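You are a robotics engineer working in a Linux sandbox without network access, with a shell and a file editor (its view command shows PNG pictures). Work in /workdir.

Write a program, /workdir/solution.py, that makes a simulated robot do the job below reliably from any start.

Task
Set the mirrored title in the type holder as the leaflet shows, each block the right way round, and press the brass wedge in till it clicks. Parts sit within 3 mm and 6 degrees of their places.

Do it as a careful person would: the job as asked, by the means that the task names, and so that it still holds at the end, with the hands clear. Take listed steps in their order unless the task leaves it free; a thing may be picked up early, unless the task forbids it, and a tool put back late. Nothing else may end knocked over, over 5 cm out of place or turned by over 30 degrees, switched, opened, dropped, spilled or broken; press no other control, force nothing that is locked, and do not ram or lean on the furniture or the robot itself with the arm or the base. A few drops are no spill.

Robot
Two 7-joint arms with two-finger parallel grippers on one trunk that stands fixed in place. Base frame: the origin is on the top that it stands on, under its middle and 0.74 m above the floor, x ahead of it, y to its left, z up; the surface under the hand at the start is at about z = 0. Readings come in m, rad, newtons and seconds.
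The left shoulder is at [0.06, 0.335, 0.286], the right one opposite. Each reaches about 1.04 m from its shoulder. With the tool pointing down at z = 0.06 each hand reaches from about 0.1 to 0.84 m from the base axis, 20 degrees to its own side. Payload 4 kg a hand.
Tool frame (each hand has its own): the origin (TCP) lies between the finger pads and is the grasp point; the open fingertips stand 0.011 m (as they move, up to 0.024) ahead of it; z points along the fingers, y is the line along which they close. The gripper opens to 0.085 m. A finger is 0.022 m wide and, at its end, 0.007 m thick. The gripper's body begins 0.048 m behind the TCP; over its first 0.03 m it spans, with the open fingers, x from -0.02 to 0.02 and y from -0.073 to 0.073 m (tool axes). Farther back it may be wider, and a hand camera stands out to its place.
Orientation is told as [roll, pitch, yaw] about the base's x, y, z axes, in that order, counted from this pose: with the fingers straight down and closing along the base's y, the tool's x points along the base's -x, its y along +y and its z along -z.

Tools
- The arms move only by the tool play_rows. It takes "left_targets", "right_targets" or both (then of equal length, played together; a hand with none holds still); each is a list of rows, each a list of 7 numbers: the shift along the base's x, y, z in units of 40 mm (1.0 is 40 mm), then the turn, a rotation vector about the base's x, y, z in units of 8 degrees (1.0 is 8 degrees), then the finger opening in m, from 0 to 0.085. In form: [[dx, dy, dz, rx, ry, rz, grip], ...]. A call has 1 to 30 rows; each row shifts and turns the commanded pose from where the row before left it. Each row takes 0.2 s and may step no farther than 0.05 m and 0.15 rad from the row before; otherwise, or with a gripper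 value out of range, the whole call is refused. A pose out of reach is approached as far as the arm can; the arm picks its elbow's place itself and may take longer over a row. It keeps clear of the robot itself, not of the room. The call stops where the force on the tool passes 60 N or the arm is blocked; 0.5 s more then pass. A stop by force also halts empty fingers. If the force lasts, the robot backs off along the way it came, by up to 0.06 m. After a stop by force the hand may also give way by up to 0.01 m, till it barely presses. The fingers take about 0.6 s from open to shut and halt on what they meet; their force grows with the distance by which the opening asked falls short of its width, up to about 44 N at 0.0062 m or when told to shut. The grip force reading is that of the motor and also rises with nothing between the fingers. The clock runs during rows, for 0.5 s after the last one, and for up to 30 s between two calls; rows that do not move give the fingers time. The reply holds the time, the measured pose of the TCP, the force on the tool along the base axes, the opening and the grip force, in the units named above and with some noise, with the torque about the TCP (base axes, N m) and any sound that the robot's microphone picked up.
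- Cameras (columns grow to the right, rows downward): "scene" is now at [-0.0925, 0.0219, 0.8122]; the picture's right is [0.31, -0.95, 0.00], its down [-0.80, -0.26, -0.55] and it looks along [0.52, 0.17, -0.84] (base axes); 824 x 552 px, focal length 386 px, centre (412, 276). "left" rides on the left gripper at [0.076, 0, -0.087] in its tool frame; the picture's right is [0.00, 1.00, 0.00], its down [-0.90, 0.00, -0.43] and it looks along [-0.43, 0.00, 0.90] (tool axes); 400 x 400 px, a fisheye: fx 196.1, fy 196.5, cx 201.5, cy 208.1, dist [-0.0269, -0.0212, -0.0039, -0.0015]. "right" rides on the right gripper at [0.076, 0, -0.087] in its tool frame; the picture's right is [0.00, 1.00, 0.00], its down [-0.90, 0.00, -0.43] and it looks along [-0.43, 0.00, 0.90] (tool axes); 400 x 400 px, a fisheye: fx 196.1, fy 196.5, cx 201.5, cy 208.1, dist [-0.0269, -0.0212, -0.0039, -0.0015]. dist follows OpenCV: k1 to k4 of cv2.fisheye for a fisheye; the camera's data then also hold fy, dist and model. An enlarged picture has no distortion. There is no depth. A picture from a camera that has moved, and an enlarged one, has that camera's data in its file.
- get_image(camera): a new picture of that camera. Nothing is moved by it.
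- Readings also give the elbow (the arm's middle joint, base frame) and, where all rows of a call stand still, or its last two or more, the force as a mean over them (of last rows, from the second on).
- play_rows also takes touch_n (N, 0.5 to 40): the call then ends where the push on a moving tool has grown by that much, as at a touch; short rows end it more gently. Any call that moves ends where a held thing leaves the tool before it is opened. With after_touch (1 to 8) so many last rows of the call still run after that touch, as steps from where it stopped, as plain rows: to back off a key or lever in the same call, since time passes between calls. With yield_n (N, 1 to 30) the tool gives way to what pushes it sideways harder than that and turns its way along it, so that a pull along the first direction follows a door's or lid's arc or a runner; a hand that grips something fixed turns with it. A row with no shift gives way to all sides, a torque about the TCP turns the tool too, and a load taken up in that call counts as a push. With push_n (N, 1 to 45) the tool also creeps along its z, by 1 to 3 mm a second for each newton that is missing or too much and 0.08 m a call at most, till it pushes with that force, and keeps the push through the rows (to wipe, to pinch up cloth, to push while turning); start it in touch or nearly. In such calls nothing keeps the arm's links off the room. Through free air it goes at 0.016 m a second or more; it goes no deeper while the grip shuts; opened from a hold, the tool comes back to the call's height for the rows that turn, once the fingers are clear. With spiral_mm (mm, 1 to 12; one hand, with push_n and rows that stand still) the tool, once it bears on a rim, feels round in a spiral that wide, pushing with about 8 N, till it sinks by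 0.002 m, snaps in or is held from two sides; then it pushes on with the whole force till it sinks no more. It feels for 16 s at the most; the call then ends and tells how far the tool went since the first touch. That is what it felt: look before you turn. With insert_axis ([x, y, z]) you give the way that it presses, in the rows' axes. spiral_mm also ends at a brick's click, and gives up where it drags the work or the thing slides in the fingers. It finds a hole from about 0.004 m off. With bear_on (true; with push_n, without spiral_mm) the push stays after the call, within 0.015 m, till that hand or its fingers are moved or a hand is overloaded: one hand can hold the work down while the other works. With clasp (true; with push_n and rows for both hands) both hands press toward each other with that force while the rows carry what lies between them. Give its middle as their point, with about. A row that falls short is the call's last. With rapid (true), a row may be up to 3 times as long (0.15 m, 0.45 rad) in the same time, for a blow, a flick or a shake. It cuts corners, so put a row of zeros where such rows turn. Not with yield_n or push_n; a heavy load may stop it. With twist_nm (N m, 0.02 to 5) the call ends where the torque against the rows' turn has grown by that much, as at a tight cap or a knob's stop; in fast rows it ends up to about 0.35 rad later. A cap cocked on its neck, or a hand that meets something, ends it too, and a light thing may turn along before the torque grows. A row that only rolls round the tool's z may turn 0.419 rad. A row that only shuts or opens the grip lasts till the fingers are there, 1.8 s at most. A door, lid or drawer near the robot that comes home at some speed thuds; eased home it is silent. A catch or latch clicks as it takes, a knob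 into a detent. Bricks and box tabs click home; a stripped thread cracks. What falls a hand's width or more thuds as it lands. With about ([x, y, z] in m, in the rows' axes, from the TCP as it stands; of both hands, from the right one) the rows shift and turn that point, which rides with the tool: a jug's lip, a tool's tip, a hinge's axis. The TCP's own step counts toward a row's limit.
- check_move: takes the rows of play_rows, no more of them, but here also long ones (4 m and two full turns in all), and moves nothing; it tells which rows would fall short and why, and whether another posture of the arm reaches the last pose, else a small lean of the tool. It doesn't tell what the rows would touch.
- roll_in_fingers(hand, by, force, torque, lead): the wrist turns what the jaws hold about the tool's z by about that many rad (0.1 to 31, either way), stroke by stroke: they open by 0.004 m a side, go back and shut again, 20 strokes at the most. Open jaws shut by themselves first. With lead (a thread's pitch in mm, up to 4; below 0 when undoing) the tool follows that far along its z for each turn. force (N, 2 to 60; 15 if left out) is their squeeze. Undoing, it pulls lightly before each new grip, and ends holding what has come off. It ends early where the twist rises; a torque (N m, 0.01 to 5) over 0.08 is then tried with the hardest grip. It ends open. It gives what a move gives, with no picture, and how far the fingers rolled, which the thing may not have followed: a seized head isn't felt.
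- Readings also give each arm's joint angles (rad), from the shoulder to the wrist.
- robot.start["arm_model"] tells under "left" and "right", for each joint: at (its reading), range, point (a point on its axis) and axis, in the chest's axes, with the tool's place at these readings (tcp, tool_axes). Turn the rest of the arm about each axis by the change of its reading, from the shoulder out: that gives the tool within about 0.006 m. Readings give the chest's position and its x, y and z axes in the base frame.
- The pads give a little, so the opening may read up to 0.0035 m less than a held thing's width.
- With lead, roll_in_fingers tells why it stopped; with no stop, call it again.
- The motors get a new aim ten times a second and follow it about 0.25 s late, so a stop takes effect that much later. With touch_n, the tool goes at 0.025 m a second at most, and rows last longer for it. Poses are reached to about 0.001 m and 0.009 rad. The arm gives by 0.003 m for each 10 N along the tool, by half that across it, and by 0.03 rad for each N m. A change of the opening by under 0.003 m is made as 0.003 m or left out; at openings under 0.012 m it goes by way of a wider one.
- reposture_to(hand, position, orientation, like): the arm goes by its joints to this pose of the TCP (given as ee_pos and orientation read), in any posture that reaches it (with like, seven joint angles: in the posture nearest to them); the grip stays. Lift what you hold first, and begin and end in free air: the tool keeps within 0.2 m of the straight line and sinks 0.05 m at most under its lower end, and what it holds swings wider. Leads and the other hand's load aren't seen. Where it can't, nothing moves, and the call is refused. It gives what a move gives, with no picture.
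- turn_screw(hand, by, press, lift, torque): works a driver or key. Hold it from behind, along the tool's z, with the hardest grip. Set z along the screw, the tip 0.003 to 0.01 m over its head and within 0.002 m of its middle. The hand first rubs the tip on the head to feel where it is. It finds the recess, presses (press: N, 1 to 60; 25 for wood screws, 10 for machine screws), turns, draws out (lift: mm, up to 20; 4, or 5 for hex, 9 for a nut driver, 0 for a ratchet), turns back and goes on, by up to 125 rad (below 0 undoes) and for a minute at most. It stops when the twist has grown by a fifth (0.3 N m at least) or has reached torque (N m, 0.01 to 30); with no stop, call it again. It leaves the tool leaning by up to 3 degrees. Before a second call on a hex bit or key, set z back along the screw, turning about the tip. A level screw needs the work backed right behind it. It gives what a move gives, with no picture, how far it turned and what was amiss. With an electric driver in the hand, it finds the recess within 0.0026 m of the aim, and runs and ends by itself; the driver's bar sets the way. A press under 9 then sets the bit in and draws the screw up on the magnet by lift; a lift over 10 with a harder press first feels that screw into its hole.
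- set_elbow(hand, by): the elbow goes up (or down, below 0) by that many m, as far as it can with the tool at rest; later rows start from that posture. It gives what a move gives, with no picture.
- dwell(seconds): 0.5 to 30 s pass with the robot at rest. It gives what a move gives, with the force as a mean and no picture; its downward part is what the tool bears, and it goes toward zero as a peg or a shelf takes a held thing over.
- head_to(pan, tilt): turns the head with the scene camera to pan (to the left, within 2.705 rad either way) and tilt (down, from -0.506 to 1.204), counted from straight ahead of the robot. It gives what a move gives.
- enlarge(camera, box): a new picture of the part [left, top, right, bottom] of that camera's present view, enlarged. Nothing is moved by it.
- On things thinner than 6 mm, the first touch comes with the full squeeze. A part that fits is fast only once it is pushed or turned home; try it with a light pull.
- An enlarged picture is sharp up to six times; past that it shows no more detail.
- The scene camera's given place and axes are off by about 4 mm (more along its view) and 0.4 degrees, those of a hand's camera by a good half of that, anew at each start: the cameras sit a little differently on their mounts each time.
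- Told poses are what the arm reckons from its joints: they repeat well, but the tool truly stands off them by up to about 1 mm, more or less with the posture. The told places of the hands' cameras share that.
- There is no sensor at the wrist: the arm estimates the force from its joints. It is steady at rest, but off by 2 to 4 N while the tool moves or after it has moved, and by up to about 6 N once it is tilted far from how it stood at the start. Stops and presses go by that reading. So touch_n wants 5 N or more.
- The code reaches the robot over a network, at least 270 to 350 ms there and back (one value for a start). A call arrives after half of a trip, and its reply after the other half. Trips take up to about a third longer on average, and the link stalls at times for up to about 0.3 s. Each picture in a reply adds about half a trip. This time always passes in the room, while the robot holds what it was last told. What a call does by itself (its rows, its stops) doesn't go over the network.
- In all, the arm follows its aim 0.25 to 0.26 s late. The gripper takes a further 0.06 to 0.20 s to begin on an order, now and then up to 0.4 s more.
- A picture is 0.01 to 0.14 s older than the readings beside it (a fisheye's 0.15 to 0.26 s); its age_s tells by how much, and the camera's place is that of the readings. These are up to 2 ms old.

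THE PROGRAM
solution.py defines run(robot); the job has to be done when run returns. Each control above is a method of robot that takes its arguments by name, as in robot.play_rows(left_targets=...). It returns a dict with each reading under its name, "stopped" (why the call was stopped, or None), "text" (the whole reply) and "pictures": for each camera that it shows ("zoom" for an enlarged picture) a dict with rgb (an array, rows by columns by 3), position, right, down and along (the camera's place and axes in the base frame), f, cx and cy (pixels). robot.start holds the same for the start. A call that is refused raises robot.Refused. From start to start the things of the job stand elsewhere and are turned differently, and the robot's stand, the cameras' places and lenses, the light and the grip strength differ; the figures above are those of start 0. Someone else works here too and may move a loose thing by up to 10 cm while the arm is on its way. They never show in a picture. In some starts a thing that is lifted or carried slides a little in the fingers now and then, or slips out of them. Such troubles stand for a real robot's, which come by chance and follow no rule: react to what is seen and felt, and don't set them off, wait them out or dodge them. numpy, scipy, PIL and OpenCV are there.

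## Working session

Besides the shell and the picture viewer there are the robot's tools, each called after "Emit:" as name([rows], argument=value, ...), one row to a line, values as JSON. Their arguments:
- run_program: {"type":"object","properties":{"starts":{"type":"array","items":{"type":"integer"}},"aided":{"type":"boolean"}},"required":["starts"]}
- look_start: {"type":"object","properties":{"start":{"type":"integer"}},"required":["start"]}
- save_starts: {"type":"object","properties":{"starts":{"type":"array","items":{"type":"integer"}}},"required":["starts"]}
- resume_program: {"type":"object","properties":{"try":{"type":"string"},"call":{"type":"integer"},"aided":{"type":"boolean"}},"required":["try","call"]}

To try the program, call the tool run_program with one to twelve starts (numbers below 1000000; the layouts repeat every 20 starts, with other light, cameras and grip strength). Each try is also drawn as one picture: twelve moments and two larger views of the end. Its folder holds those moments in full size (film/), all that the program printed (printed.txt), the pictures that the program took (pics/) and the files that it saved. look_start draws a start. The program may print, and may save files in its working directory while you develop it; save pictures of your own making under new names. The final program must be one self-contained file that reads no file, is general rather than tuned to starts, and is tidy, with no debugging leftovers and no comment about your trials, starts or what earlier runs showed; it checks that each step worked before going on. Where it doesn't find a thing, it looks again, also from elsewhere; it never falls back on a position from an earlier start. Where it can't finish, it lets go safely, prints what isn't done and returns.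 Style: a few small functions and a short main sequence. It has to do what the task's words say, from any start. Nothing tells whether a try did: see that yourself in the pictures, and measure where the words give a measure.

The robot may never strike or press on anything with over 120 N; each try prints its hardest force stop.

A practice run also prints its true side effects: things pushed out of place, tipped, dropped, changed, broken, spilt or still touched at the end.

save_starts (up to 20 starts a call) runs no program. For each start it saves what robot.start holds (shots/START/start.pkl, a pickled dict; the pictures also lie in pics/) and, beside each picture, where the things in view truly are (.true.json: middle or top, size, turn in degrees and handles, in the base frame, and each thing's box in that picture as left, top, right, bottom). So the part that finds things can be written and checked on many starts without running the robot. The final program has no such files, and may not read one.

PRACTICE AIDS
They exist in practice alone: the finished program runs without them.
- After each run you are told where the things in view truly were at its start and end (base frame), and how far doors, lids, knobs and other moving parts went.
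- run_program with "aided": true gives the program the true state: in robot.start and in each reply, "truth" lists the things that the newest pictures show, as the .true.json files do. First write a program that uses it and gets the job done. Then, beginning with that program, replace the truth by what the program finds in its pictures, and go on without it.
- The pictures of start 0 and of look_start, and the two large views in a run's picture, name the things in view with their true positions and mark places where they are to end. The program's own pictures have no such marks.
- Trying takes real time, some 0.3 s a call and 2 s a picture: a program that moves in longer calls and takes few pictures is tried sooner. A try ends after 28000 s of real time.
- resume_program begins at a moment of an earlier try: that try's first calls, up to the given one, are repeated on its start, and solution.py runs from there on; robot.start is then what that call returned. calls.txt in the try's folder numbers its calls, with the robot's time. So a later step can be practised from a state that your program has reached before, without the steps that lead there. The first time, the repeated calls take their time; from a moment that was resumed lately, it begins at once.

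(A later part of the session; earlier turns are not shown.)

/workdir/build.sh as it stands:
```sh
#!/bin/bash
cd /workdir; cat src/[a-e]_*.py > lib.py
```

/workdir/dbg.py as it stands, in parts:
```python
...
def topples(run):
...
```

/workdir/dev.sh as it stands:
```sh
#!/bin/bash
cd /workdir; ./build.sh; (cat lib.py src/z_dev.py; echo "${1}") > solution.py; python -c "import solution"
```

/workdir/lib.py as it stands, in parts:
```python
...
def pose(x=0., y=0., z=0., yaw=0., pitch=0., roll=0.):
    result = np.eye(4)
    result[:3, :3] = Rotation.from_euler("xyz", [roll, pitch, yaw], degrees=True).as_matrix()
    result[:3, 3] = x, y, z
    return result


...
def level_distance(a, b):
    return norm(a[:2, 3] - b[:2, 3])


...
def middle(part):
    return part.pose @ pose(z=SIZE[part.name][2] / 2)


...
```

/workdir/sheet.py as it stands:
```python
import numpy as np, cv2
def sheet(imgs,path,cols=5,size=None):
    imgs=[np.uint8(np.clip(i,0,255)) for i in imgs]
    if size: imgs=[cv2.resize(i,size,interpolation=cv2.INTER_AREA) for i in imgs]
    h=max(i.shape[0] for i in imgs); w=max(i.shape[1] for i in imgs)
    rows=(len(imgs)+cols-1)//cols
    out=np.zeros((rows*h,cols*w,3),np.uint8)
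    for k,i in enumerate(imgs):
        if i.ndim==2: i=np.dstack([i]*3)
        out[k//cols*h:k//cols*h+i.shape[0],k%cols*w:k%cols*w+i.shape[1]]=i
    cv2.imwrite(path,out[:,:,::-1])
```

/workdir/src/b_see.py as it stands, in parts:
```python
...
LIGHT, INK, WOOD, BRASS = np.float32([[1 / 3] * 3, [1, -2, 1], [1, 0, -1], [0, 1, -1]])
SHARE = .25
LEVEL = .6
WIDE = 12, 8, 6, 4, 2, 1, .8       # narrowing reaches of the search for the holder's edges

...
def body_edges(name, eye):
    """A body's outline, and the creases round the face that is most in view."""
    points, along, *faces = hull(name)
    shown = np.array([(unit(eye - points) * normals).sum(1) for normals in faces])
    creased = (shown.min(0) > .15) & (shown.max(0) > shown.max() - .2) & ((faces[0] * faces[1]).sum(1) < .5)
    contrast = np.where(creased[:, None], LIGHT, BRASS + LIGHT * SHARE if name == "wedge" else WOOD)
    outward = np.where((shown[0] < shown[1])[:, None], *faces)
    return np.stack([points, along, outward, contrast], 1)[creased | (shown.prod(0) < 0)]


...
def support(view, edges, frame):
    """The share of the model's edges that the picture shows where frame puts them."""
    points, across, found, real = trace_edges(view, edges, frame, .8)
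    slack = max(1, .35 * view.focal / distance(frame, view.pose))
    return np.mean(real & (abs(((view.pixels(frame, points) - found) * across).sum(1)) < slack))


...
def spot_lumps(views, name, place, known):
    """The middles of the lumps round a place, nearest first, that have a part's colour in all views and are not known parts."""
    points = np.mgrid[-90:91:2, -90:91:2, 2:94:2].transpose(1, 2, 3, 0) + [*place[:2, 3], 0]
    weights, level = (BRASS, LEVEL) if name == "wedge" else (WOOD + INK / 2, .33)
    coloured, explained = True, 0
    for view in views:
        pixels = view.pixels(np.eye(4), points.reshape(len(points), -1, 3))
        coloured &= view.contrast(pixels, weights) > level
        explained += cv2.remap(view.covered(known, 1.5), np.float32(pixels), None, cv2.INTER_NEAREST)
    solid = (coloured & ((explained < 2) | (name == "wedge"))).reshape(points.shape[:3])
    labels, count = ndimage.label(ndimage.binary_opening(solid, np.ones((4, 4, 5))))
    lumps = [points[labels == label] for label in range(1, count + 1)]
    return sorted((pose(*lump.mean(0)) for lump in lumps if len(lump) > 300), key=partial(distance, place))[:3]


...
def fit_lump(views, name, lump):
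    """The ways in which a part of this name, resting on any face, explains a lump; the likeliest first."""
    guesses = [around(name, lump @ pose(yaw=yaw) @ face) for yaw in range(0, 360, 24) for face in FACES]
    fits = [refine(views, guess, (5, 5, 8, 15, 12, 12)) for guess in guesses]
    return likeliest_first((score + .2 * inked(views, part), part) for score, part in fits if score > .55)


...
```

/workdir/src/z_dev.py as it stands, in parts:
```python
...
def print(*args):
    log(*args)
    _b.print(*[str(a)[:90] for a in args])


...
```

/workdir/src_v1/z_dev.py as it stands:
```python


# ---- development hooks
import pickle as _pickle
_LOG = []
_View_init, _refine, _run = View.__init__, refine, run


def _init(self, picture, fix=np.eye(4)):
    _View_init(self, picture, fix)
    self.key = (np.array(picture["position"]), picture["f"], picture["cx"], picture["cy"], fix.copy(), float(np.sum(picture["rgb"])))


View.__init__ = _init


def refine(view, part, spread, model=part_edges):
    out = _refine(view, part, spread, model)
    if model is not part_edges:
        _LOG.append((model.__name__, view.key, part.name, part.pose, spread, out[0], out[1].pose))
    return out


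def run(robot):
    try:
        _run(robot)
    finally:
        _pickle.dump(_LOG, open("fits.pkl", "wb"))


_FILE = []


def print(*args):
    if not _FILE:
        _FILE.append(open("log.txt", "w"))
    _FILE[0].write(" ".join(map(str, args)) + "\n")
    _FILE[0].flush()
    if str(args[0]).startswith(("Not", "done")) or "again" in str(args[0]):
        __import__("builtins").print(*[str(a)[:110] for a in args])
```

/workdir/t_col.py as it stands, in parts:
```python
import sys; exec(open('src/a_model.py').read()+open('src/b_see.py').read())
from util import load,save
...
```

```bash
cd /workdir; cat src/c_arm.py src/d_plan.py
```

```text
# ---------------------------------------------------------------- the robot
# A hand's frame has its origin between the fingertips, z back along the fingers, y along their
# closing; its camera is on the -x side.

TCP = pose(z=24)
WRIST = pose(z=333.5)
REACH = 255, 715                   # least and greatest distance from shoulder to wrist
TRAVEL = 53                        # fingertip height at which a held part clears all others
LOOKOUT = 110                      # and at which the open hand clears them however they lie
PARKED = {"left": (75, 280), "right": (30, 480)}    # bearing from the shoulder, and height


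def above(hand):
    """The pose over a grip in which the hand and its load are clear of all parts."""
    return raised(hand, max(TRAVEL - hand[2, 3], 32 + lean_of(hand)))


class Camera:
    def __init__(self, robot, name, picture, carrier=lambda: np.eye(4)):
        self.robot, self.name, self.lens, self.carrier = robot, name, picture, carrier
        self.mount = inv(carrier()) @ camera_pose(picture)
        self.fix = np.eye(4)

    def look(self, frame, half):
        """An enlarged view of what lies within half of a frame's origin."""
        eye = self.carrier() @ self.mount
        seen = (inv(eye) @ frame)[:3, 3]
        off_axis = max(norm(seen[:2]), 1e-6)
        spread = np.arctan2(off_axis, seen[2]) if "dist" in self.lens else off_axis / max(seen[2], 1)
        centre = [self.lens["cx"], self.lens["cy"]] + self.lens["f"] * spread * seen[:2] / off_axis
        size, margin = self.lens["rgb"].shape[1::-1], self.lens["f"] * half / norm(seen)
        low, high = np.clip([centre - margin, centre + margin], 0, size)
        if min(high - low) < 10:
            raise Trouble(f"the {self.name} camera cannot see the place")
        reply = self.robot.enlarge(camera=self.name, box=[int(value) for value in (*low, *high)])
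        return View({**reply["pictures"]["zoom"], "position": eye[:3, 3] / 1000}, self.fix)


class Arm:
    def __init__(self, robot, side):
        self.robot, self.side, self.sign = robot, side, 1 if side == "left" else -1
        self.shoulder = np.array([60, 330 * self.sign, 286])
        bearing, height = PARKED[side]
        self.home = pose(*self.shoulder[:2], height, bearing) @ pose(x=290, yaw=180)
        self.note(robot.start)
        self.aim, self.opening = self.hand, 85
        self.taken_at = None
        self.camera = Camera(robot, side, robot.start["pictures"][side], lambda: self.hand)

    def note(self, reply):
        roll, pitch, yaw = np.degrees(reply[f"{self.side}_orientation"])
        self.hand = pose(*1000 * np.array(reply[f"{self.side}_ee_pos"]), yaw, pitch, roll) @ inv(TCP)
        self.gap = 1000 * reply[f"{self.side}_opening"]

    def to_wrist(self, hand):
        return (hand @ WRIST)[:3, 3] - self.shoulder

    def bearing(self, hand):
        x, y, _ = self.to_wrist(hand)
        return np.degrees(np.arctan2(y, x))

    def twist(self, hand):
        """The hand's turn against the arm, 0 to 360; the last joint cannot pass through 0."""
        return (yaw_of(upright(hand)) - self.bearing(hand)) % 360

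    def reaches(self, hand):
        """Whether a pose is in reach, without a lean to the arm's own side that would swing the elbow out."""
        x, y, z = self.to_wrist(hand)
        outward = self.sign * (x * hand[1, 2] - y * hand[0, 2]) / np.hypot(x, y)
        return REACH[0] < norm([x, y, z]) < REACH[1] and outward < .6 * (hand[2, 2] - .48) and 25 < self.twist(hand) < 335

    def path(self, start, goal, step=30, turn=7.5):
        """Poses on a way that curves round the shoulder."""
        ends = []
        for end in start, goal:
            x, y, z = end[:3, 3] - self.shoulder
            ends.append([np.hypot(x, y), z, np.degrees(np.arctan2(y, x)), self.twist(end) + self.bearing(end),
                         *turn_between(upright(end), end)])
        _, _, swing, spin, *tilt = abs(np.subtract(*ends))
        count = np.ceil(max(1, distance(start, goal) / step, (max(spin, 2 * swing) + norm(tilt)) / turn))
        poses = []
        for radius, z, bearing, yaw, *lean in np.linspace(*ends, int(count) + 1)[1:]:
            hand = pose(*self.shoulder, bearing) @ pose(radius, 0, z, yaw - bearing)
            hand[:3, :3] = Rotation.from_rotvec(lean, degrees=True).as_matrix() @ hand[:3, :3]
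            poses.append(hand)
        return poses

    def route(self, goals, *limits):
        return [hand for start, goal in zip([self.aim, *goals], goals) for hand in self.path(start, goal, *limits)]

    def rows(self, poses):
        tcps = [hand @ TCP for hand in [self.aim] + poses]
        return {f"{self.side}_targets": [[*map(float, (b - a)[:3, 3] / 40), *map(float, turn_between(a, b) / 8),
                                          self.opening / 1000] for a, b in zip(tcps, tcps[1:])]}

    def can_pass(self, *goals):
        """Whether the robot finds the way through these poses in reach and clear of itself."""
        try:
            return "fall short" not in self.robot.check_move(**self.rows(self.route(goals, 200, 60)))["text"]
        except self.robot.Refused:
            return False

    def play(self, poses, **options):
        """Go through poses and return the reply; the commanded pose is kept track of in aim."""
        for first in range(0, len(poses), 30):
            piece = poses[first:first + 30]
            reply = self.robot.play_rows(**self.rows(piece), **options)
            self.note(reply)
            if reply["stopped"] or distance(self.hand, piece[-1]) > 5:
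                self.aim = self.hand
                break
            self.aim = piece[-1]
        return reply

    def move(self, goal):
        """Go through free air and come to rest."""
        for _ in range(3):
            stopped = self.play(self.route([goal]) + [goal, goal])["stopped"]
            if stopped:
                raise Trouble(stopped)
            if distance(self.hand, goal) < 2:
                self.aim = blend(self.aim, self.hand, .3)
                return
            self.aim = self.hand
        raise Trouble(f"the {self.side} hand does not get there")

    def lift(self):
        self.move(above(self.aim))

    def rise(self):
        """Go straight up to the lookout's height, or as far as the arm gets."""
        if self.aim[2, 3] < LOOKOUT:
            self.play(self.route([raised(self.aim, LOOKOUT - self.aim[2, 3])]))

    def feel(self, goal, force=6, step=2):
        """Go straight toward a pose till the hand meets something; returns the reply."""
        start = self.aim
        reply = self.play(self.path(start, goal, step), touch_n=force)
        way = (goal - start)[:3, 3]
        if reply["stopped"]:
            self.aim = blend(start, goal, (self.hand - start)[:3, 3] @ way / (way @ way))
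        return reply

    def slide(self, by):
        goal = pose(*by) @ self.aim
        self.play(self.path(self.aim, goal, 1) + [goal])

    def set_opening(self, opening):
        self.opening = opening
        self.play([self.aim] * 4)

    def holds(self):
        return self.taken_at is not None and self.gap > self.opening + 2.5

    def release(self):
        self.set_opening(self.gap + 8)
        self.taken_at = None
        self.lift()

    def put_down(self, hand):
        """Carry the load to above a pose, lower it till it stands and let go."""
        self.move(above(hand))
        self.move(raised(hand, 20))
        self.feel(raised(hand, -8))
        self.release()

    def let_go(self):
        """Put a load back where it was taken and rise clear of the parts; returns where to look for the load."""
        self.rise()
        if self.holds():
            self.put_down(self.taken_at)
        came_from, self.taken_at = self.hand if self.taken_at is None else self.taken_at, None
        return blend(self.hand, came_from, 45 / max(45, distance(self.hand, came_from)))

    def lookout(self, place):
        """The upright pose in reach that is nearest to above a place, with the camera on the far side."""
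        over = pose(*place[:2, 3])
        radius = np.clip(norm(self.to_wrist(over)[:2]), 270, 660)
        return pose(*self.shoulder[:2], LOOKOUT, self.bearing(over)) @ pose(radius, yaw=180)

    def views_round(self, place, turn):
        """Three views of a place, the hand turning by this much between them."""
        hands = [self.lookout(place) @ pose(yaw=yaw) for yaw in (-turn, 0, turn)]
        self.opening, views = 85, []
        if level_distance(hands[0], place) > 150 or not self.can_pass(*hands):
            raise Trouble(f"the {self.side} hand cannot get near the place")
        for hand in hands:
            self.move(hand)
            views.append(self.camera.look(pose(*place[:2, 3], 15), 95))
        return views

    def park(self):
        """Take the hand out of the other's way and out of the head's view."""
        try:
            if not near(self.hand, self.home, 20, 10):
                self.move(self.home)
        except Trouble:
            self.rise()
            self.straighten()

    def straighten(self):
        """Park by the joints, from any posture, with the elbow up."""
        like = np.radians([-self.sign * PARKED[self.side][0], 0, 0, 95, 0, 85, 0])
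        self.note(self.robot.reposture_to(hand=self.side, position=list((self.home @ TCP)[:3, 3] / 1000),
                                          orientation=[0, 0, np.radians(yaw_of(self.home))], like=list(like)))
        self.aim = self.hand


# ---------------------------------------------------------------- choosing grips
# A grip is the pose of the hand in the frame of the part that it holds.

Move = namedtuple("Move", "kind arm part grip target")      # kind: "set", "shift" or "drag"


def setting_grips(name):
    """Upright grips on a block's ends that stay above the rails and leave the side toward its left neighbour free."""
    return [pose(max(0, 12 - SIZE[name][0] / 2), 0, 12.5, yaw) for yaw in (180, 0)]


def shifting_grips(name):
    """Grips from all round a part that stay clear of the bench on each face that it can be set down on."""
    half = np.array(SIZE[name]) / 2
    for across, angle, yaw in product((pose(), pose(yaw=90), pose(roll=90)), range(0, 360, 15), (180, 0)):
        grip = across @ pose(pitch=angle) @ pose(yaw=yaw)
        back = grip[:3, 2].round(3)
        depth = np.maximum(.6 * half - 6, 2.5 - half + 11 * np.sqrt(1 - back ** 2))
        grip[:3, 3] = np.sign(back) * (abs(back) > .6) * depth + [0, 0, half[2]]
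        if span(name, grip) < 70:
            yield grip


def ways_round(part):
    return [part, Part(part.name, part.pose @ pose(yaw=180))] if part.name in EITHER_WAY else [part]


def span(name, grip):
    """A part's size along the closing of the fingers."""
    return round(abs(grip[:3, 1]) @ SIZE[name], 1)


def awkwardness(move):
    """Grows with the hand's lean; the worst is to squeeze a block's letter."""
    on_letter = move.part.name != "wedge" and abs(move.grip[2, 1]) > .5
    return on_letter, round(max(lean_of(move.part.pose @ move.grip), lean_of(move.target @ move.grip)) / 5)


@lru_cache(None)
def hand_points(opening):
    """Points on the fingers, the knuckles, the gripper's body, the wrist and the camera."""
    points = np.array([*product(range(-11, 12, 2), opening / 2 + np.array([0, 3.5, 7]), (0, 4, 8, 14, 22)),
                       *product((-12, 0, 12), opening / 2 + np.array([0, 7, 14]), (30,)),
                       *product((-20, 0, 20), np.linspace(0, opening / 2 + 25, 4), (40, 55, 72, 87)),
                       *product((-40, 40), (0, 20, 40), (102, 120, 140, 200, 330)),
                       *product((-92, -74, -56), (0, 20), (98,))])
    return np.vstack([points, points * [1, -1, 1]])


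def room(hand, opening, others, holder):
    """How far a hand keeps from the leaflet, other parts and the bench; the fingertips may come to rest a little early."""
    points = apply(hand, hand_points(opening))
    x, y, z = apply(inv(holder), points).T
    in_channel = (abs(x) < 52) & (abs(abs(y) - TITLE[0][0]) < 14.5)
    ground = np.where(in_channel, FLOOR, RAIL * (gaps(holder, PLATE, points * [1, 1, 0]) < 2))
    lowest = np.where(hand_points(opening)[:, 2] < 35, ground - 4, np.maximum(ground, 12))
    return min(min(z - lowest), min(LEAFLET_AT + .7 * z - y),
               *(gaps(middle(part), SIZE[part.name], points).min() for part in others))
```

```bash
cd /workdir; cat src/e_job.py src/z_dev.py
```

```text
# ---------------------------------------------------------------- the bench

class Bench:
    """The robot at its bench, with what it knows of the holder and the parts."""

    def __init__(self, robot):
        self.robot = robot
        self.arms = [Arm(robot, "right"), Arm(robot, "left")]
        self.head = self.holder = self.setter = None
        self.loose, self.seated = [], []
        self.failed_grips = []

    def park(self, but=None):
        for arm in self.arms:
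            if arm is not but:
                arm.park()

    def measure_holder(self, rough):
        """Learn from close views how the hands' cameras sit; the first hand to reach the holder measures it and sets."""
        for arm in self.arms:
            self.park(but=arm)
            with suppress(Trouble):
                holder, arm.camera.fix = calibrate(arm.views_round(rough, 80), rough, (8, 8, .3, 2, .1, .1))
                if not self.setter:
                    self.setter, self.holder = arm, holder

    def find_holder(self):
        for pan in (.45, 0, .9, -.45):
            for arm in self.arms:
                arm.straighten()
            self.robot.head_to(pan=pan, tilt=1.05)
            picture = self.robot.get_image(camera="scene")["pictures"]["scene"]
            self.head = Camera(self.robot, "scene", picture)
            for guess in spot_holders(View(picture)):
                self.park()
                view = self.head.look(guess, 110)
                rough = fit_holder(view, guess)
                if rough is not None:
                    self.measure_holder(upright(raised(rough, -rough[2, 3])))
                if self.setter:
                    self.head.fix = calibrate([view], self.holder, [.05] * 6)[1]
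                    return
        raise Stuck("the holder was not found")

    def unfilled(self, wanted):
        return [slot for slot in wanted if all(distance(self.holder @ slot.pose, part.pose) > 1 for part in self.seated)]

    def before_leaflet(self, place):
        return (inv(self.holder) @ place)[1, 3] < LEAFLET_AT

    def remember(self, parts):
        self.loose = parts + [part for part in self.loose if all(apart(part, new) > 12 for new in parts)]

    def forget(self, part):
        self.loose = [other for other in self.loose if apart(other, part) > 8]

    def see(self, view, place, half):
        """Remember and return the loose parts that a view shows on a square of the bench."""
        plane = pose(*place[:2, 3], 3, yaw_of(self.holder))
        expected = [part for part in self.loose if distance(part.pose, plane) < half]
        found = [part for part in find_parts(view, plane, half, expected)
                 if self.before_leaflet(part.pose) and all(apart(part, other) > 8 for other in self.seated)]
        self.remember(found)
        return found

    def survey(self, place):
        """Views from round a place, by the hand that gets nearest."""
        for arm in sorted(self.arms, key=lambda arm: level_distance(arm.lookout(place), place) // 40):
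            self.park(but=arm)
            with suppress(Trouble):
                views = arm.views_round(place, 115)
                for view in views:
                    self.see(view, place, 85)
                return views
        return []

    def inspect(self, views, name, place, may_step=True):
        """Search a survey of a place for a part that may rest on any face."""
        self.loose = [part for part in self.loose if part.name != name]
        lumps = spot_lumps(views, name, place, self.loose + self.seated) if views else []
        for lump in filter(self.before_leaflet, lumps):
            if may_step and level_distance(lump, place) > 30:
                return self.inspect(self.survey(lump), name, lump, may_step=False)
            parts = fit_lump(views, name, lump)
            if parts:
                return self.remember(parts[:1])

    def search(self, name, hunch):
        """Look over the bench with the head, then with the hands from a likely place outward, pausing after each look."""
        yield
        self.park()
        for x, y in product((-220, -440, 0), (50, -190)):
            place = self.holder @ pose(x, y)
            self.see(self.head.look(raised(place, 15), 150), place, 135)
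        yield
        places = [self.holder @ pose(x, y) for x, y in product(range(-440, 200, 110), range(-330, 150, 110))]
        for place in sorted(places, key=partial(distance, hunch)):
            self.inspect(self.survey(place), name, place)
            yield

    def find(self, name, hunch):
        for _ in self.search(name, hunch):
            parts = [part for part in self.loose if part.name == name]
            if parts:
                return parts
        raise Stuck(f"no loose {name} was found")

    def neighbours(self, part):
        return [other for other in self.loose + self.seated if 1 < distance(other.pose, part.pose) < 200]

    def opening_for(self, arm, part, grip, margin=1.8):
        """The opening that leaves the most room to a part and to the things around it, or None if the grip is not possible."""
        hand = part.pose @ grip
        if hand[2, 2] < .6 or abs(hand[2, 1]) > .42 or not (arm.reaches(hand) and arm.reaches(above(hand))):
            return None
        width, others = span(part.name, grip), self.neighbours(part)
        best, extra = 0, 0
        for trial in 14, 11, 8, 5:
            if trial / 2 > best:
                best, extra = max((best, extra), (min(trial / 2, room(hand, width + trial, others, self.holder)), trial))
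        return width + extra if best > margin and not any(near(hand, failed, 4, 10) for failed in self.failed_grips) else None

    def stops(self, name):
        """The ways in which a part could rest on free spots of the bench."""
        self.park()
        plane, radius = self.holder @ pose(-160, -30, 3), 56 if name == "wedge" else 36
        spots = []
        for spot in blank_spots(self.head.look(plane, 200), plane, 180, radius):
            if gaps(self.holder, PLATE, spot[:3, 3]) > radius and all(distance(spot, other) > 45 for other in spots):
                spots.append(spot)
        return [resting(name, spot @ pose(yaw=yaw), face) for spot in spots[:12] for yaw in range(0, 360, 45) for face in FACES[:5]]

    def ways(self, parts, slot):
        """The first moves of the ways in which one of these parts can get into a slot, the shortest ways first."""
        goal, stops = self.holder @ slot.pose, None
        onward = [(self.setter, grip, goal) for grip in setting_grips(slot.name) if self.setter.reaches(goal @ grip)]
        for level in range(5):
            yield from sorted((Move("shift" if level else "set", arm, part, grip, target) for arm, grip, target in onward
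                               for part in chain(*map(ways_round, parts)) if self.opening_for(arm, part, grip)), key=awkwardness)
            stops = self.stops(slot.name) if stops is None else stops
            holds = {(arm, grip.tobytes()): grip for arm, grip, _ in onward}
            counts = [sum(bool(self.opening_for(arm, stop, grip)) for (arm, _), grip in holds.items()) for stop in stops]
            useful = likeliest_first(pair for pair in zip(counts, stops) if pair[0])
            stops = [stop for count, stop in zip(counts, stops) if not count]
            onward = [(arm, grip, stop.pose) for arm in self.arms for grip in shifting_grips(slot.name)
                      for stop in islice((stop for stop in useful if self.opening_for(arm, stop, grip)), 0, 6, 2)]

    def drags(self, part):
        """The moves that draw a hemmed-in part clear with the shut fingers on its top."""
        self.park()
        target = way_out(self.head.look(part.pose, 160), part)
        top = raised(upright(middle(part)), abs(part.pose[2, :3]) @ SIZE[part.name] / 2)
        hands = [top @ pose(yaw=yaw) for yaw in range(0, 360, 30)]
        for hand in likeliest_first((room(hand, 0, self.neighbours(part), self.holder), hand) for hand in hands):
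            yield from (Move("drag", arm, part, inv(part.pose) @ hand, target) for arm in self.arms if arm.reaches(hand))

    def plan(self, parts, slot):
        """The next move toward bringing one of these parts into a slot."""
        for move in chain(self.ways(parts, slot) if len(self.failed_grips) < 3 else (), self.drags(parts[0])):
            take, put = move.part.pose @ move.grip, move.target @ move.grip
            self.park(but=move.arm)
            if move.arm.can_pass(above(take), take, above(take), above(put), put):
                return move
        raise Stuck(f"{slot.name} cannot be gripped")


# ---------------------------------------------------------------- handling

def look_before_taking(bench, move):
    """Bring the hand over a part and return the part as its camera shows it."""
    arm, part = move.arm, move.part
    arm.opening = span(part.name, move.grip) + 14
    arm.move(above(part.pose @ move.grip))
    for seen in chain(*map(ways_round, bench.see(arm.camera.look(middle(part), 66), part.pose, 60))):
        if seen.name == part.name and near(seen.pose, part.pose, 12, 15):
            return seen
    bench.forget(part)
    raise Trouble(f"{part.name} is no longer where it was")


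def take(bench, move):
    """Grip a part and lift it."""
    arm, part = move.arm, look_before_taking(bench, move)
    hand, width = part.pose @ move.grip, span(part.name, move.grip)
    opening = bench.opening_for(arm, part, move.grip, margin=1)
    if not opening:
        bench.failed_grips.append(hand)
        raise Trouble(f"there is no room for the fingers round {part.name}")
    bench.forget(part)
    arm.opening = opening
    arm.move(raised(hand @ pose(z=9), 9))
    if arm.feel(hand, force=8, step=3)["stopped"]:
        arm.slide((0, 0, 1))
    if distance(arm.hand, hand) < 6:
        arm.set_opening(width - 7)
    if abs(arm.gap - width + 1) > 3:
        arm.set_opening(opening)
        bench.failed_grips.append(hand)
        raise Trouble(f"the fingers did not get hold of {part.name}")
    arm.taken_at, bench.failed_grips = arm.aim, []
    arm.lift()
    if not arm.holds():
        raise Trouble(f"{part.name} is not in the fingers")


def drag(bench, move):
    arm, hand = move.arm, move.part.pose @ move.grip
    arm.opening, bench.failed_grips = 0, []
    arm.move(above(hand))
    arm.move(raised(hand, 12))
    arm.feel(raised(hand, -10))
    arm.feel(raised(move.target @ inv(move.part.pose) @ arm.aim, -1.5), force=15)


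def measure_grip(arm, name, grip):
    """The grip as the hand's camera shows it."""
    held = arm.hand @ inv(grip)
    view = arm.camera.look(raised(held, 15), 55 if name == "wedge" else 30)
    fits = [refine([view], Part(name, held @ pose(x, 0, z)), (3, .5, 3, .5, .7, .5), held_edges)
            for x, z in ((0, 0), (3, 0), (-3, 0), (0, 4), (0, -4))]
    score, part = max(fits, key=lambda fit: fit[0])
    seen = inv(part.pose) @ arm.hand
    if not arm.holds() or score < .5 or distance(seen, grip) > 6:
        raise Trouble(f"{name} has slid in the fingers")
    return seen


def insert(arm, holder, slot, grip):
    """Lower the held part into its slot, push a block up to its left neighbour and let go; False if it does not go in."""
    is_block = slot.name != "wedge"
    for x, y in ((0, 0), (1, 0), (-1, 0), (0, .9), (0, -.9)):
        lead = 3 + 2 * x if is_block else x
        target = holder @ pose(lead, y) @ slot.pose
        arm.move(above(target @ grip))
        grip = measure_grip(arm, slot.name, grip)
        arm.move(raised(target @ grip, 24))
        arm.feel(raised(target @ grip, -3))
        if (arm.hand - target @ grip)[2, 3] < (2.5 if is_block else 4):
            if is_block:
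                arm.slide(holder[:3, 0] * -(lead + .7))
            arm.release()
            return True
        arm.lift()
    return False


def is_seated(views, part):
    """Whether most views show a part where it is meant to be."""
    fits = [refine([view], part, (2, 2, 2, 3, 1, 1), face_edges) for view in views]
    return len(views) < 2 * sum(score > .5 and level_distance(seen.pose, part.pose) < 2.5 and near(seen.pose, part.pose, 4.5, 5)
                                for score, seen in fits)


def set_part(bench, slot):
    """Bring a part into its slot, by way of free spots where it cannot be gripped for that; False if the slot is blocked."""
    placed = Part(slot.name, bench.holder @ slot.pose)
    arm, hunch = None, bench.arms[1].home      # the left arm hides the bench there from the head
    for _ in range(20):
        try:
            if arm:
                hunch = arm.let_go()
                views = bench.survey(hunch)
                if is_seated(views, placed):
                    break
                bench.inspect(views, slot.name, hunch)
            move = bench.plan(bench.find(slot.name, hunch), slot)
            arm = move.arm
            if move.kind == "drag":
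                drag(bench, move)
                continue
            take(bench, move)
            if move.kind == "shift":
                arm.put_down(move.target @ move.grip)
            elif not insert(arm, bench.holder, slot, move.grip):
                arm.let_go()
                return False
            elif is_seated([arm.camera.look(raised(placed.pose, BODY), 55)], placed):
                break
        except (Trouble, bench.robot.Refused) as trouble:
            print(f"{trouble}; trying again")
    else:
        raise Stuck(f"{slot.name} could not be set")
    bench.forget(placed)
    bench.seated.append(placed)
    return True


def all_seated(bench, wanted):
    """Look over the holder; what does not show in its slot no longer counts as seated."""
    views = bench.survey(bench.holder)
    bench.seated = [part for part in bench.seated if is_seated(views, part)]
    return not bench.unfilled(wanted)


def fill(bench, wanted):
    """Set the parts of these slots in their order, till a look shows them all seated."""
    for _ in range(4):
        for slot in bench.unfilled(wanted):
            if not set_part(bench, slot):
                break
        if all_seated(bench, wanted):
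            return
    raise Stuck("not all parts sit right")


def press_wedge(bench):
    """Press on the wedge's middle with the shut fingers till it clicks."""
    arm = bench.setter
    bench.park(but=arm)
    for force, yaw in product((30, 40), (90, -90)):
        hand = bench.holder @ pose(WEDGE_AT, 0, 37, yaw)
        if arm.reaches(hand) and arm.can_pass(above(hand), hand):
            arm.opening = 0
            arm.move(above(hand))
            arm.move(hand)
            reply = arm.feel(raised(hand, -24), force, step=1)
            arm.lift()
            if any(sound in reply["text"] for sound in ("snap", "click")):
                return
    raise Stuck("the wedge did not click")


def run(robot):
    bench = Bench(robot)
    *blocks, wedge = slots()
    try:
        bench.find_holder()
        fill(bench, blocks)
        fill(bench, [*blocks, wedge])
        press_wedge(bench)
        if not all_seated(bench, [*blocks, wedge]):
            raise Stuck("not all parts sit right")
        print("done")
    except (Trouble, Stuck, robot.Refused) as trouble:
        print(f"Not finished: {trouble}")
    for arm in bench.arms:
        with suppress(Trouble, robot.Refused):
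            if arm.taken_at is not None:
                arm.let_go()
            arm.park()


# ---- development hooks
import builtins as _b, pickle as _pickle, time as _time
CHAOS = {}
_LOG, _FILE, _STRAYS, _STATE = [], [], [], {"carry": 0}


def log(*args):
    if not _FILE:
        _FILE.append(open("log.txt", "w"))
    _FILE[0].write(f"{_STATE.get('t', 0):6.0f} " + " ".join(map(str, args)) + "\n")
    _FILE[0].flush()


def print(*args):
    log(*args)
    _b.print(*[str(a)[:90] for a in args])


def _six(f):
    return np.round(np.r_[f[:3, 3], Rotation.from_matrix(f[:3, :3]).as_euler("xyz", degrees=True)[::-1]], 1).tolist()


def _wrap(owner, name):
    def deco(new):
        old = owner[name] if isinstance(owner, dict) else getattr(owner, name)
        f = lambda *a, **k: new(old, *a, **k)
        owner.__setitem__(name, f) if isinstance(owner, dict) else setattr(owner, name, f)
    return deco


@_wrap(View, "__init__")
def _(old, self, picture, fix=np.eye(4)):
    old(self, picture, fix)
    self.key = (np.array(picture["position"]), picture["f"], picture["cx"], picture["cy"], fix.copy(), float(np.sum(picture["rgb"])))


@_wrap(Arm, "note")
def _(old, self, reply):
    old(self, reply)
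    _STATE["t"] = reply["time_s"]
    e = reply[f"{self.side}_elbow"]
    if e[2] < .3:
        log("   low elbow", self.side, e, _six(self.hand))


@_wrap(globals(), "refine")
def _(old, views, part, spread, model=part_edges):
    out = old(views, part, spread, model)
    if model is not part_edges:
        _LOG.append((model.__name__, views[0].key, part.name, part.pose, spread, out[0], out[1].pose))
    _STATE["fit"] = out
    return out


@_wrap(globals(), "is_seated")
def _(old, views, part):
    ok = old(views, part)
    log("   seated", part.name, ok, [(round(float(x[5]), 2), _six(inv(part.pose) @ x[6])[:4]) for x in _LOG[len(_LOG) - len(views):]])
    return ok


@_wrap(globals(), "measure_grip")
def _(old, arm, name, grip):
    try:
        return old(arm, name, grip)
    finally:
        best = max(_LOG[-5:], key=lambda x: x[5])
        log("   grip", name, round(best[5], 2), _six(inv(arm.hand @ inv(grip)) @ best[6]))


@_wrap(globals(), "calibrate")
def _(old, views, holder, spread):
    out = old(views, holder, spread)
    log("calibrate", _six(out[0]), _six(out[1]))
    return out


@_wrap(Arm, "feel")
def _(old, self, goal, force=6, step=2):
    reply = old(self, goal, force, step)
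    log("   feel", force, np.round((self.hand - goal)[:3, 3], 1).tolist(), str(reply["stopped"])[:30], "SNAP" * ("snap" in reply["text"]))
    return reply


@_wrap(Bench, "plan")
def _(old, self, parts, slot):
    t = _time.process_time()
    move = old(self, parts, slot)
    _STATE["move"] = move
    log("PLAN", slot.name, move.arm.side, move.kind, span(slot.name, move.grip), _six(move.part.pose), "->", _six(move.target), "leans",
        round(lean_of(move.part.pose @ move.grip)), round(lean_of(move.target @ move.grip)), "cpu", round(_time.process_time() - t))
    return move


@_wrap(globals(), "look_before_taking")
def _(old, bench, move):
    part = old(bench, move)
    log("   hover", _six(inv(move.part.pose) @ part.pose))
    return part


@_wrap(globals(), "spot_lumps")
def _(old, views, name, place, known):
    out = old(views, name, place, known)
    log("   lumps", name, np.round(place[:2, 3]).tolist(), [np.round(l[:3, 3]).tolist() for l in out])
    truth = _STATE["robot"].get_image(camera="right").get("truth") if _STATE["aided"] else None
    _STRAYS.append(dict(name=name, place=place, views=[{**v.__dict__, "rgb": np.uint8(v.rgb + .5)} for v in views], truth=truth, loose=[tuple(p) for p in known]))
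    return out


@_wrap(globals(), "fit_lump")
def _(old, views, name, lump):
    out = old(views, name, lump)
    log("   stray", name, [(_six(p.pose), round(np.mean([support(v, partial(part_edges, name), p.pose) for v in views]), 2)) for p in out[:1]])
    return out


@_wrap(Arm, "move")
def _(old, self, goal):
    name = _STATE["move"].part.name if "move" in _STATE else None
    plan = CHAOS.get(name)
    if plan and self.holds() and distance(self.aim, goal) > 60:
        tilt = plan.pop(0)
        if tilt is not None:
            rng = np.random.default_rng(int(abs(self.hand[0, 3]) * 1e4))
            poses = self.route([goal])
            k = int(len(poses) * rng.uniform(.1, .8))
            if tilt:
                drops = [raised(poses[k], 12) @ (pose(roll=t) if name == "wedge" else pose(pitch=t)) for t in (tilt, -tilt, tilt / 2, -tilt / 2, 0)]
                old(self, next(d for d in drops if self.reaches(d) and self.can_pass(d)))
                poses, k = [self.aim] * 4, 0
            opening = self.opening
            if k:
                self.play(poses[:k])
            self.opening = 60
            self.play(poses[k:k + 3] + [poses[min(k + 2, len(poses) - 1)]])
            old(self, raised(self.aim, 15))
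            self.set_opening(opening)
            raise Trouble(f"CHAOS drop of {name}")
    return old(self, goal)


@_wrap(globals(), "run")
def _(old, robot):
    _STATE.update(robot=robot, aided="truth" in robot.start)
    try:
        old(robot)
    finally:
        _pickle.dump(_LOG, open("fits.pkl", "wb"))
        _pickle.dump(_STRAYS, open("topple.pkl", "wb"))
```

```bash
cd /workdir; cat t17.py t15.py t16.py dbg.py; ls runs | tail -30
```

```text
from dbg import *
import multiprocessing as mp
cv2.setNumThreads(1)
def job(a):
    r,i=a; t=topples(r)[i]
    x=[x for x in t['truth'] if 'wedge' in x['name']]
    if not x: return None
    ce=np.array(x[0]['centre'])*1000
    if norm(ce[:2]-t['place'][:2,3])>65: return None
    s=f"{r} {i} off {norm(ce[:2]-t['place'][:2,3]):.0f}"
    for lev in (.45,.5,.55,.6):
        lib.LEVEL=lev
        s+=f" | {[np.round(l[:3,3]-ce).astype(int).tolist() for l in spot_lumps(t['views'],'wedge',t['place'],[])]}"
    return s
if __name__=='__main__':
    jobs=[(r,i) for r in ('014_start4','014_start7','014_start14','014_start19','019_start15','019_start3','019_start9') for i,t in enumerate(topples(r)) if t['name']=='wedge' or r[2]=='4' and i<3]
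    for s in mp.Pool().map(job,jobs,1):
        if s: print(s)
import sys
from dbg import *
r=sys.argv[1]; T=topples(r); ims=[]
for i in map(int,sys.argv[2:]):
    t=T[i]; print(i,t['name'],[(p.name,six(p.pose)[:4].round().tolist()) for p in t['loose'] if distance(p.pose,t['place'])<170])
    ims+=[v.rgb*1.2 for v in t['views']]
sheet(ims,'v/a.png',3)
import sys
from dbg import *
ims=[]
for r in sys.argv[1:]:
    r,*ix=r.split(':')
    T=[t for t in topples(r) if t['name']=='wedge']
    for i in map(int,ix):
        t=T[i]; print(r,i,[(x['centre'],x['size'],x['yaw'],x['tilt']) for x in t['truth'] if 'wedge' in x['name']])
        ims+=[v.rgb*1.2 for v in t['views']]
sheet(ims,'v/a.png',3)
import glob, json, numpy as np, cv2, util
from lib import *
import lib
from sheet import sheet
np.set_printoptions(suppress=True,precision=2,linewidth=200)
NAMES=['Y','B','A','B','heart','L','R','I','G']
def truth(start):
    t=json.load(open(f'/workdir/shots/{start%20}/pics/000_scene.true.json'))['things']
    return parts_of(t)
def parts_of(t):
    out=[]; W={v:k for k,v in WIDTHS.items()}
    for x in t:
        if x['name']=='type block': out.append(Part(W[round(x['size'][0]*1000)],pose(x['centre'][0]*1000,x['centre'][1]*1000,x['foot_top_z'][0]*1000,x['yaw'])))
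        if x['name']=='locking wedge': out.append(Part('wedge',pose(x['centre'][0]*1000,x['centre'][1]*1000,x['foot_top_z'][0]*1000,x['yaw']+90)))
    return out
def six(f):
    e=Rotation.from_matrix(f[:3,:3]).as_euler('xyz',degrees=True)
    return np.r_[f[:3,3],e[::-1]]
def overlay(view,edges,frame,img=None,k=2,reach=.8):
    if img is None: img=cv2.resize(np.uint8(np.clip(view.rgb*1.3,0,255)),None,fx=k,fy=k,interpolation=cv2.INTER_CUBIC)
    pts,across,found,real=trace_edges(view,edges,frame,reach)
    px=view.pixels(frame,pts)
    slack = max(1, .35 * view.focal / distance(frame, view.pose))
    ok=real&(abs(((px-found)*across).sum(1))<slack)
    for p,o in zip(px,ok):
        cv2.circle(img,tuple(np.int32(np.round(((p+.5)*k-.5)*16))),16,(0,255,0) if o else (255,0,0),-1,cv2.LINE_AA,4)
    return img
def zooms(run):
    return [util.load(f) for f in sorted(glob.glob(f'/workdir/runs/{run}/pics/*zoom.png'))]
import pickle
def fits(run):
    pics={}
    for f in sorted(glob.glob(f'/workdir/runs/{run}/pics/*zoom.json')):
        c=json.load(open(f)); pics[f]=np.r_[np.array(c['position'])*1000,c['f'],c['cx'],c['cy']]
    out=[]
    for model,key,name,p0,spread,score,p1 in pickle.load(open(f'/workdir/runs/{run}/fits.pkl','rb')):
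        k=np.r_[key[0]*1000,key[1:4]]
        c=sorted(pics,key=lambda f:np.abs(pics[f]-k).sum())[:6]
        f=min(c,key=lambda f:abs(float(util.load(f.replace('.json','.png'))['rgb'].sum())-key[5]))
        out.append(dict(model=model,view=View({**util.load(f.replace('.json','.png')),'position':key[0]},key[4]),name=name,p0=p0,p1=p1,score=score,spread=spread,fix=key[4],file=f))
    return out
def topples(run):
    out=pickle.load(open(f'/workdir/runs/{run}/topple.pkl','rb'))
    for o in out:
        vs=[]
        for d in o['views']:
            v=View.__new__(View); v.__dict__.update(d); v.rgb=np.float32(v.rgb); vs.append(v)
        o['views']=vs; o['loose']=[Part(*p) for p in o['loose']]
    return out
012_start3
012_start4
012_start6
012_start7
012_start8
012_start9
013_start10
013_start11
013_start13
013_start14
013_start15
013_start16
013_start17
013_start18
013_start19
014_start14
014_start19
014_start4
014_start7
015_start14
016_start0
016_start4
017_start15
017_start4
018_start15
018_start4
019_start15
019_start3
019_start9
020_start9
```

```bash
cd /workdir; python - <<'E'
import re
s=open('src/b_see.py').read()
s=s.replace("SHARE = .25\nLEVEL = .6\n","")
s=s.replace("BRASS + LIGHT * SHARE","BRASS + LIGHT / 4")
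s=s.replace("(BRASS, LEVEL) if","(BRASS, .47) if")
s=s.replace("""    labels, count = ndimage.label(ndimage.binary_opening(solid, np.ones((4, 4, 5))))
    lumps = [points[labels == label] for label in range(1, count + 1)]
""","""    solid = ndimage.binary_opening(solid, np.ones((4, 4, 5)))
    labels, count = ndimage.label(ndimage.maximum_filter(solid, 12 if name == "wedge" else 1))   # glare may split the wedge
    lumps = [points[solid & (labels == label)] for label in range(1, count + 1)]
""")
open('src/b_see.py','w').write(s)
E
./build.sh
cat > t17.py <<'E'
from dbg import *
import multiprocessing as mp
cv2.setNumThreads(1)
def job(a):
    r,i=a; t=topples(r)[i]
    x=[x for x in (t['truth'] or []) if 'wedge' in x['name']]
    if not x: return None
    x=x[0]; ce=np.array(x['centre'])*1000
    if norm(ce[:2]-t['place'][:2,3])>65: return None
    s=f"{r} {i} off {norm(ce[:2]-t['place'][:2,3]):.0f} truth {x['size']} yaw {x['yaw']} tilt {x['tilt']} z {x['foot_top_z']}"
    L=spot_lumps(t['views'],'wedge',t['place'],[])
    s+=f" | {[np.round(l[:3,3]-ce).astype(int).tolist() for l in L]}"
    if L and level_distance(L[0],t['place'])<35:
        P=fit_lump(t['views'],'wedge',L[0])
        last=None;n=0
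        for p in P:
            sc=np.mean([support(v,partial(part_edges,'wedge'),p.pose) for v in t['views']])
            key=tuple(np.round(p.pose[:3,2]))
            if key!=last and n<4:
                s+=f"\n      {sc:.2f} dc {np.round(middle(p)[:3,3]-ce,1)} x {p.pose[:3,0].round(2)} z {p.pose[:3,2].round(2)}"; n+=1
            last=key
    return s
if __name__=='__main__':
    import sys
    jobs=[(r,i) for r in sys.argv[1:] for i,t in enumerate(topples(r)) if t['name']=='wedge']
    for s in mp.Pool().map(job,jobs,1):
        if s: print(s)
E
OMP_NUM_THREADS=1 timeout 550 python t17.py 014_start4 014_start7 014_start14 014_start19 019_start15 019_start3 019_start9 018_start4 018_start15
```

```text
014_start7 0 off 20 truth [0.012, 0.084, 0.021] yaw -137.0 tilt 90 z [0.006, 0.018] | [[-1, 1, 1]]
      0.87 dc [1.  0.1 0.3] x [-0.7   0.71  0.  ] z [-0.71 -0.69 -0.12]
      0.80 dc [ 0.6 -0.3  0.2] x [ 0.7  -0.72 -0.  ] z [ 0.72  0.7  -0.01]
014_start14 0 off 17 truth [0.012, 0.084, 0.021] yaw -119.0 tilt 90 z [0.018, 0.03] | [[0, 0, -1]]
      0.80 dc [ 0.2  0.5 -0.3] x [ 0.97 -0.26 -0.  ] z [-0.26 -0.96 -0.11]
      0.78 dc [-0.1  0.1  0.1] x [-0.97  0.26  0.  ] z [ 0.26  0.97 -0.  ]
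      0.75 dc [ 0.1  0.6 -0.2] x [-0.96  0.27  0.01] z [-0.27 -0.96 -0.12]
014_start19 0 off 16 truth [0.012, 0.084, 0.021] yaw 152.0 tilt 90 z [0.006, 0.022] | [[2, 0, 1]]
      0.79 dc [0.7 0.2 0.5] x [ 0.88 -0.47  0.05] z [ 0.47  0.88 -0.02]
      0.73 dc [1.2 0.9 0.3] x [ 0.88 -0.47  0.05] z [-0.46 -0.87 -0.17]
019_start15 16 off 42 truth [0.012, 0.084, 0.021] yaw -90.0 tilt 0 z [0.009, 0.03] | [[-2, 0, 6]]
019_start15 17 off 3 truth [0.012, 0.084, 0.021] yaw -90.0 tilt 0 z [0.009, 0.03] | [[6, 1, 7]]
      0.69 dc [ 1.2  0.7 -0.1] x [1.   0.   0.03] z [-0.03  0.01  1.  ]
019_start15 18 off 48 truth [0.012, 0.084, 0.021] yaw -90.0 tilt 0 z [0.009, 0.03] | [[-2, 1, 5]]
019_start15 19 off 3 truth [0.012, 0.084, 0.021] yaw -90.0 tilt 0 z [0.009, 0.03] | [[23, 1, 7], [-34, 1, 5]]
019_start15 21 off 62 truth [0.012, 0.084, 0.021] yaw -90.0 tilt 0 z [0.009, 0.03] | [[25, 2, 3]]
019_start15 22 off 31 truth [0.012, 0.084, 0.021] yaw -90.0 tilt 0 z [0.009, 0.03] | [[-22, 1, 7]]
019_start15 25 off 32 truth [0.012, 0.084, 0.021] yaw -90.0 tilt 0 z [0.009, 0.03] | [[-22, 1, 7]]
019_start3 3 off 41 truth [0.012, 0.084, 0.021] yaw -134.0 tilt 0 z [0.009, 0.03] | [[-6, 6, 5]]
019_start3 4 off 1 truth [0.012, 0.084, 0.021] yaw -134.0 tilt 0 z [0.009, 0.03] | [[-1, 1, 6]]
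      0.68 dc [ 0.1 -0.4  0.2] x [-0.71  0.7  -0.01] z [0.02 0.02 1.  ]
019_start9 5 off 61 truth [0.012, 0.084, 0.021] yaw -158.0 tilt 90 z [0.031, 0.043] | [[18, -17, 2]]
019_start9 6 off 27 truth [0.012, 0.084, 0.021] yaw -158.0 tilt 90 z [0.031, 0.043] | [[3, -2, -2]]
      0.93 dc [ 1.   1.2 -0.2] x [ 0.72 -0.7  -0.  ] z [-0.7  -0.72 -0.01]
      0.76 dc [ 0.8  0.9 -0. ] x [-0.72  0.7   0.  ] z [ 0.7   0.71 -0.08]
      0.55 dc [-0.9 -0.8 -4.5] x [ 0.71 -0.7  -0.01] z [-0.15 -0.15  0.98]
019_start9 7 off 43 truth [0.012, 0.084, 0.021] yaw 140.0 tilt 90 z [0.0, 0.012] | [[6, 5, 7]]
019_start9 8 off 12 truth [0.012, 0.084, 0.021] yaw 140.0 tilt 90 z [0.0, 0.012] | [[1, 1, 7]]
      0.74 dc [ 1.2  0.9 -0.1] x [ 0.62  0.78 -0.  ] z [-0.78  0.62 -0.1 ]
      0.67 dc [0.6 1.4 0.1] x [ 0.62  0.78 -0.01] z [ 0.78 -0.62 -0.13]
```

```bash
cd /workdir; OMP_NUM_THREADS=1 python t16.py 019_start15:17 2>&1 | tail -3; OMP_NUM_THREADS=1 python t15.py 019_start15 17 19 22
```

```text
019_start15 17 [([0.26, -0.072, 0.02], [0.012, 0.084, 0.021], -90.0, 0)]
17 wedge [('Y', [288.0, 17.0, 8.0, -90.0]), ('B', [288.0, -6.0, 8.0, -90.0]), ('A', [288.0, -29.0, 8.0, -90.0]), ('B', [288.0, -53.0, 8.0, -90.0]), ('heart', [233.0, 20.0, 8.0, -90.0]), ('L', [233.0, 2.0, 8.0, -90.0]), ('R', [233.0, -17.0, 8.0, -90.0]), ('I', [233.0, -34.0, 8.0, -90.0]), ('G', [233.0, -52.0, 8.0, -90.0])]
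19 wedge [('Y', [288.0, 17.0, 8.0, -90.0]), ('B', [288.0, -6.0, 8.0, -90.0]), ('A', [288.0, -29.0, 8.0, -90.0]), ('B', [288.0, -53.0, 8.0, -90.0]), ('heart', [233.0, 20.0, 8.0, -90.0]), ('L', [233.0, 2.0, 8.0, -90.0]), ('R', [233.0, -17.0, 8.0, -90.0]), ('I', [233.0, -34.0, 8.0, -90.0]), ('G', [233.0, -52.0, 8.0, -90.0])]
22 wedge [('Y', [288.0, 17.0, 8.0, -90.0]), ('B', [288.0, -6.0, 8.0, -90.0]), ('A', [288.0, -29.0, 8.0, -90.0]), ('B', [288.0, -53.0, 8.0, -90.0]), ('heart', [233.0, 20.0, 8.0, -90.0]), ('L', [233.0, 2.0, 8.0, -90.0]), ('R', [233.0, -17.0, 8.0, -90.0]), ('I', [233.0, -34.0, 8.0, -90.0]), ('G', [233.0, -52.0, 8.0, -90.0])]
```

View /workdir/v/a.png

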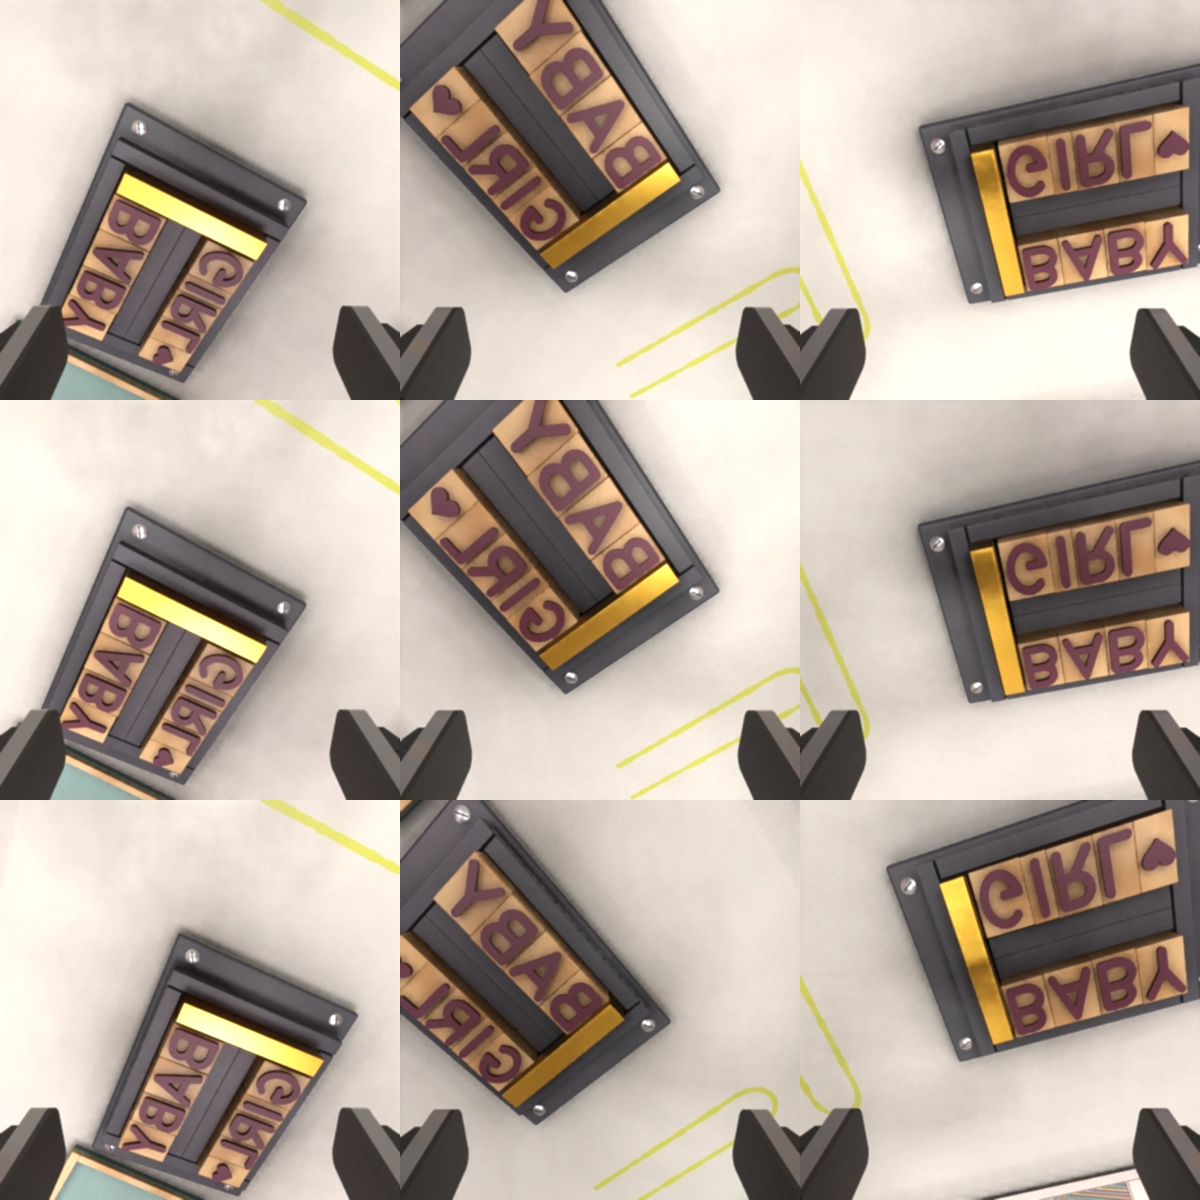

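```bash
cd /workdir; sed -i 's/maximum_filter(solid, 12 if/maximum_filter(solid, 20 if/' src/b_see.py; ./build.sh; OMP_NUM_THREADS=1 timeout 550 python t17.py 019_start15 | grep -A1 " 19 "; ./dev.sh
```

```text
019_start15 19 off 3 truth [0.012, 0.084, 0.021] yaw -90.0 tilt 0 z [0.009, 0.03] | [[8, 1, 6]]
      0.71 dc [ 1.   0.4 -0.6] x [-1.   -0.   -0.02] z [-0.02  0.    1.  ]
```

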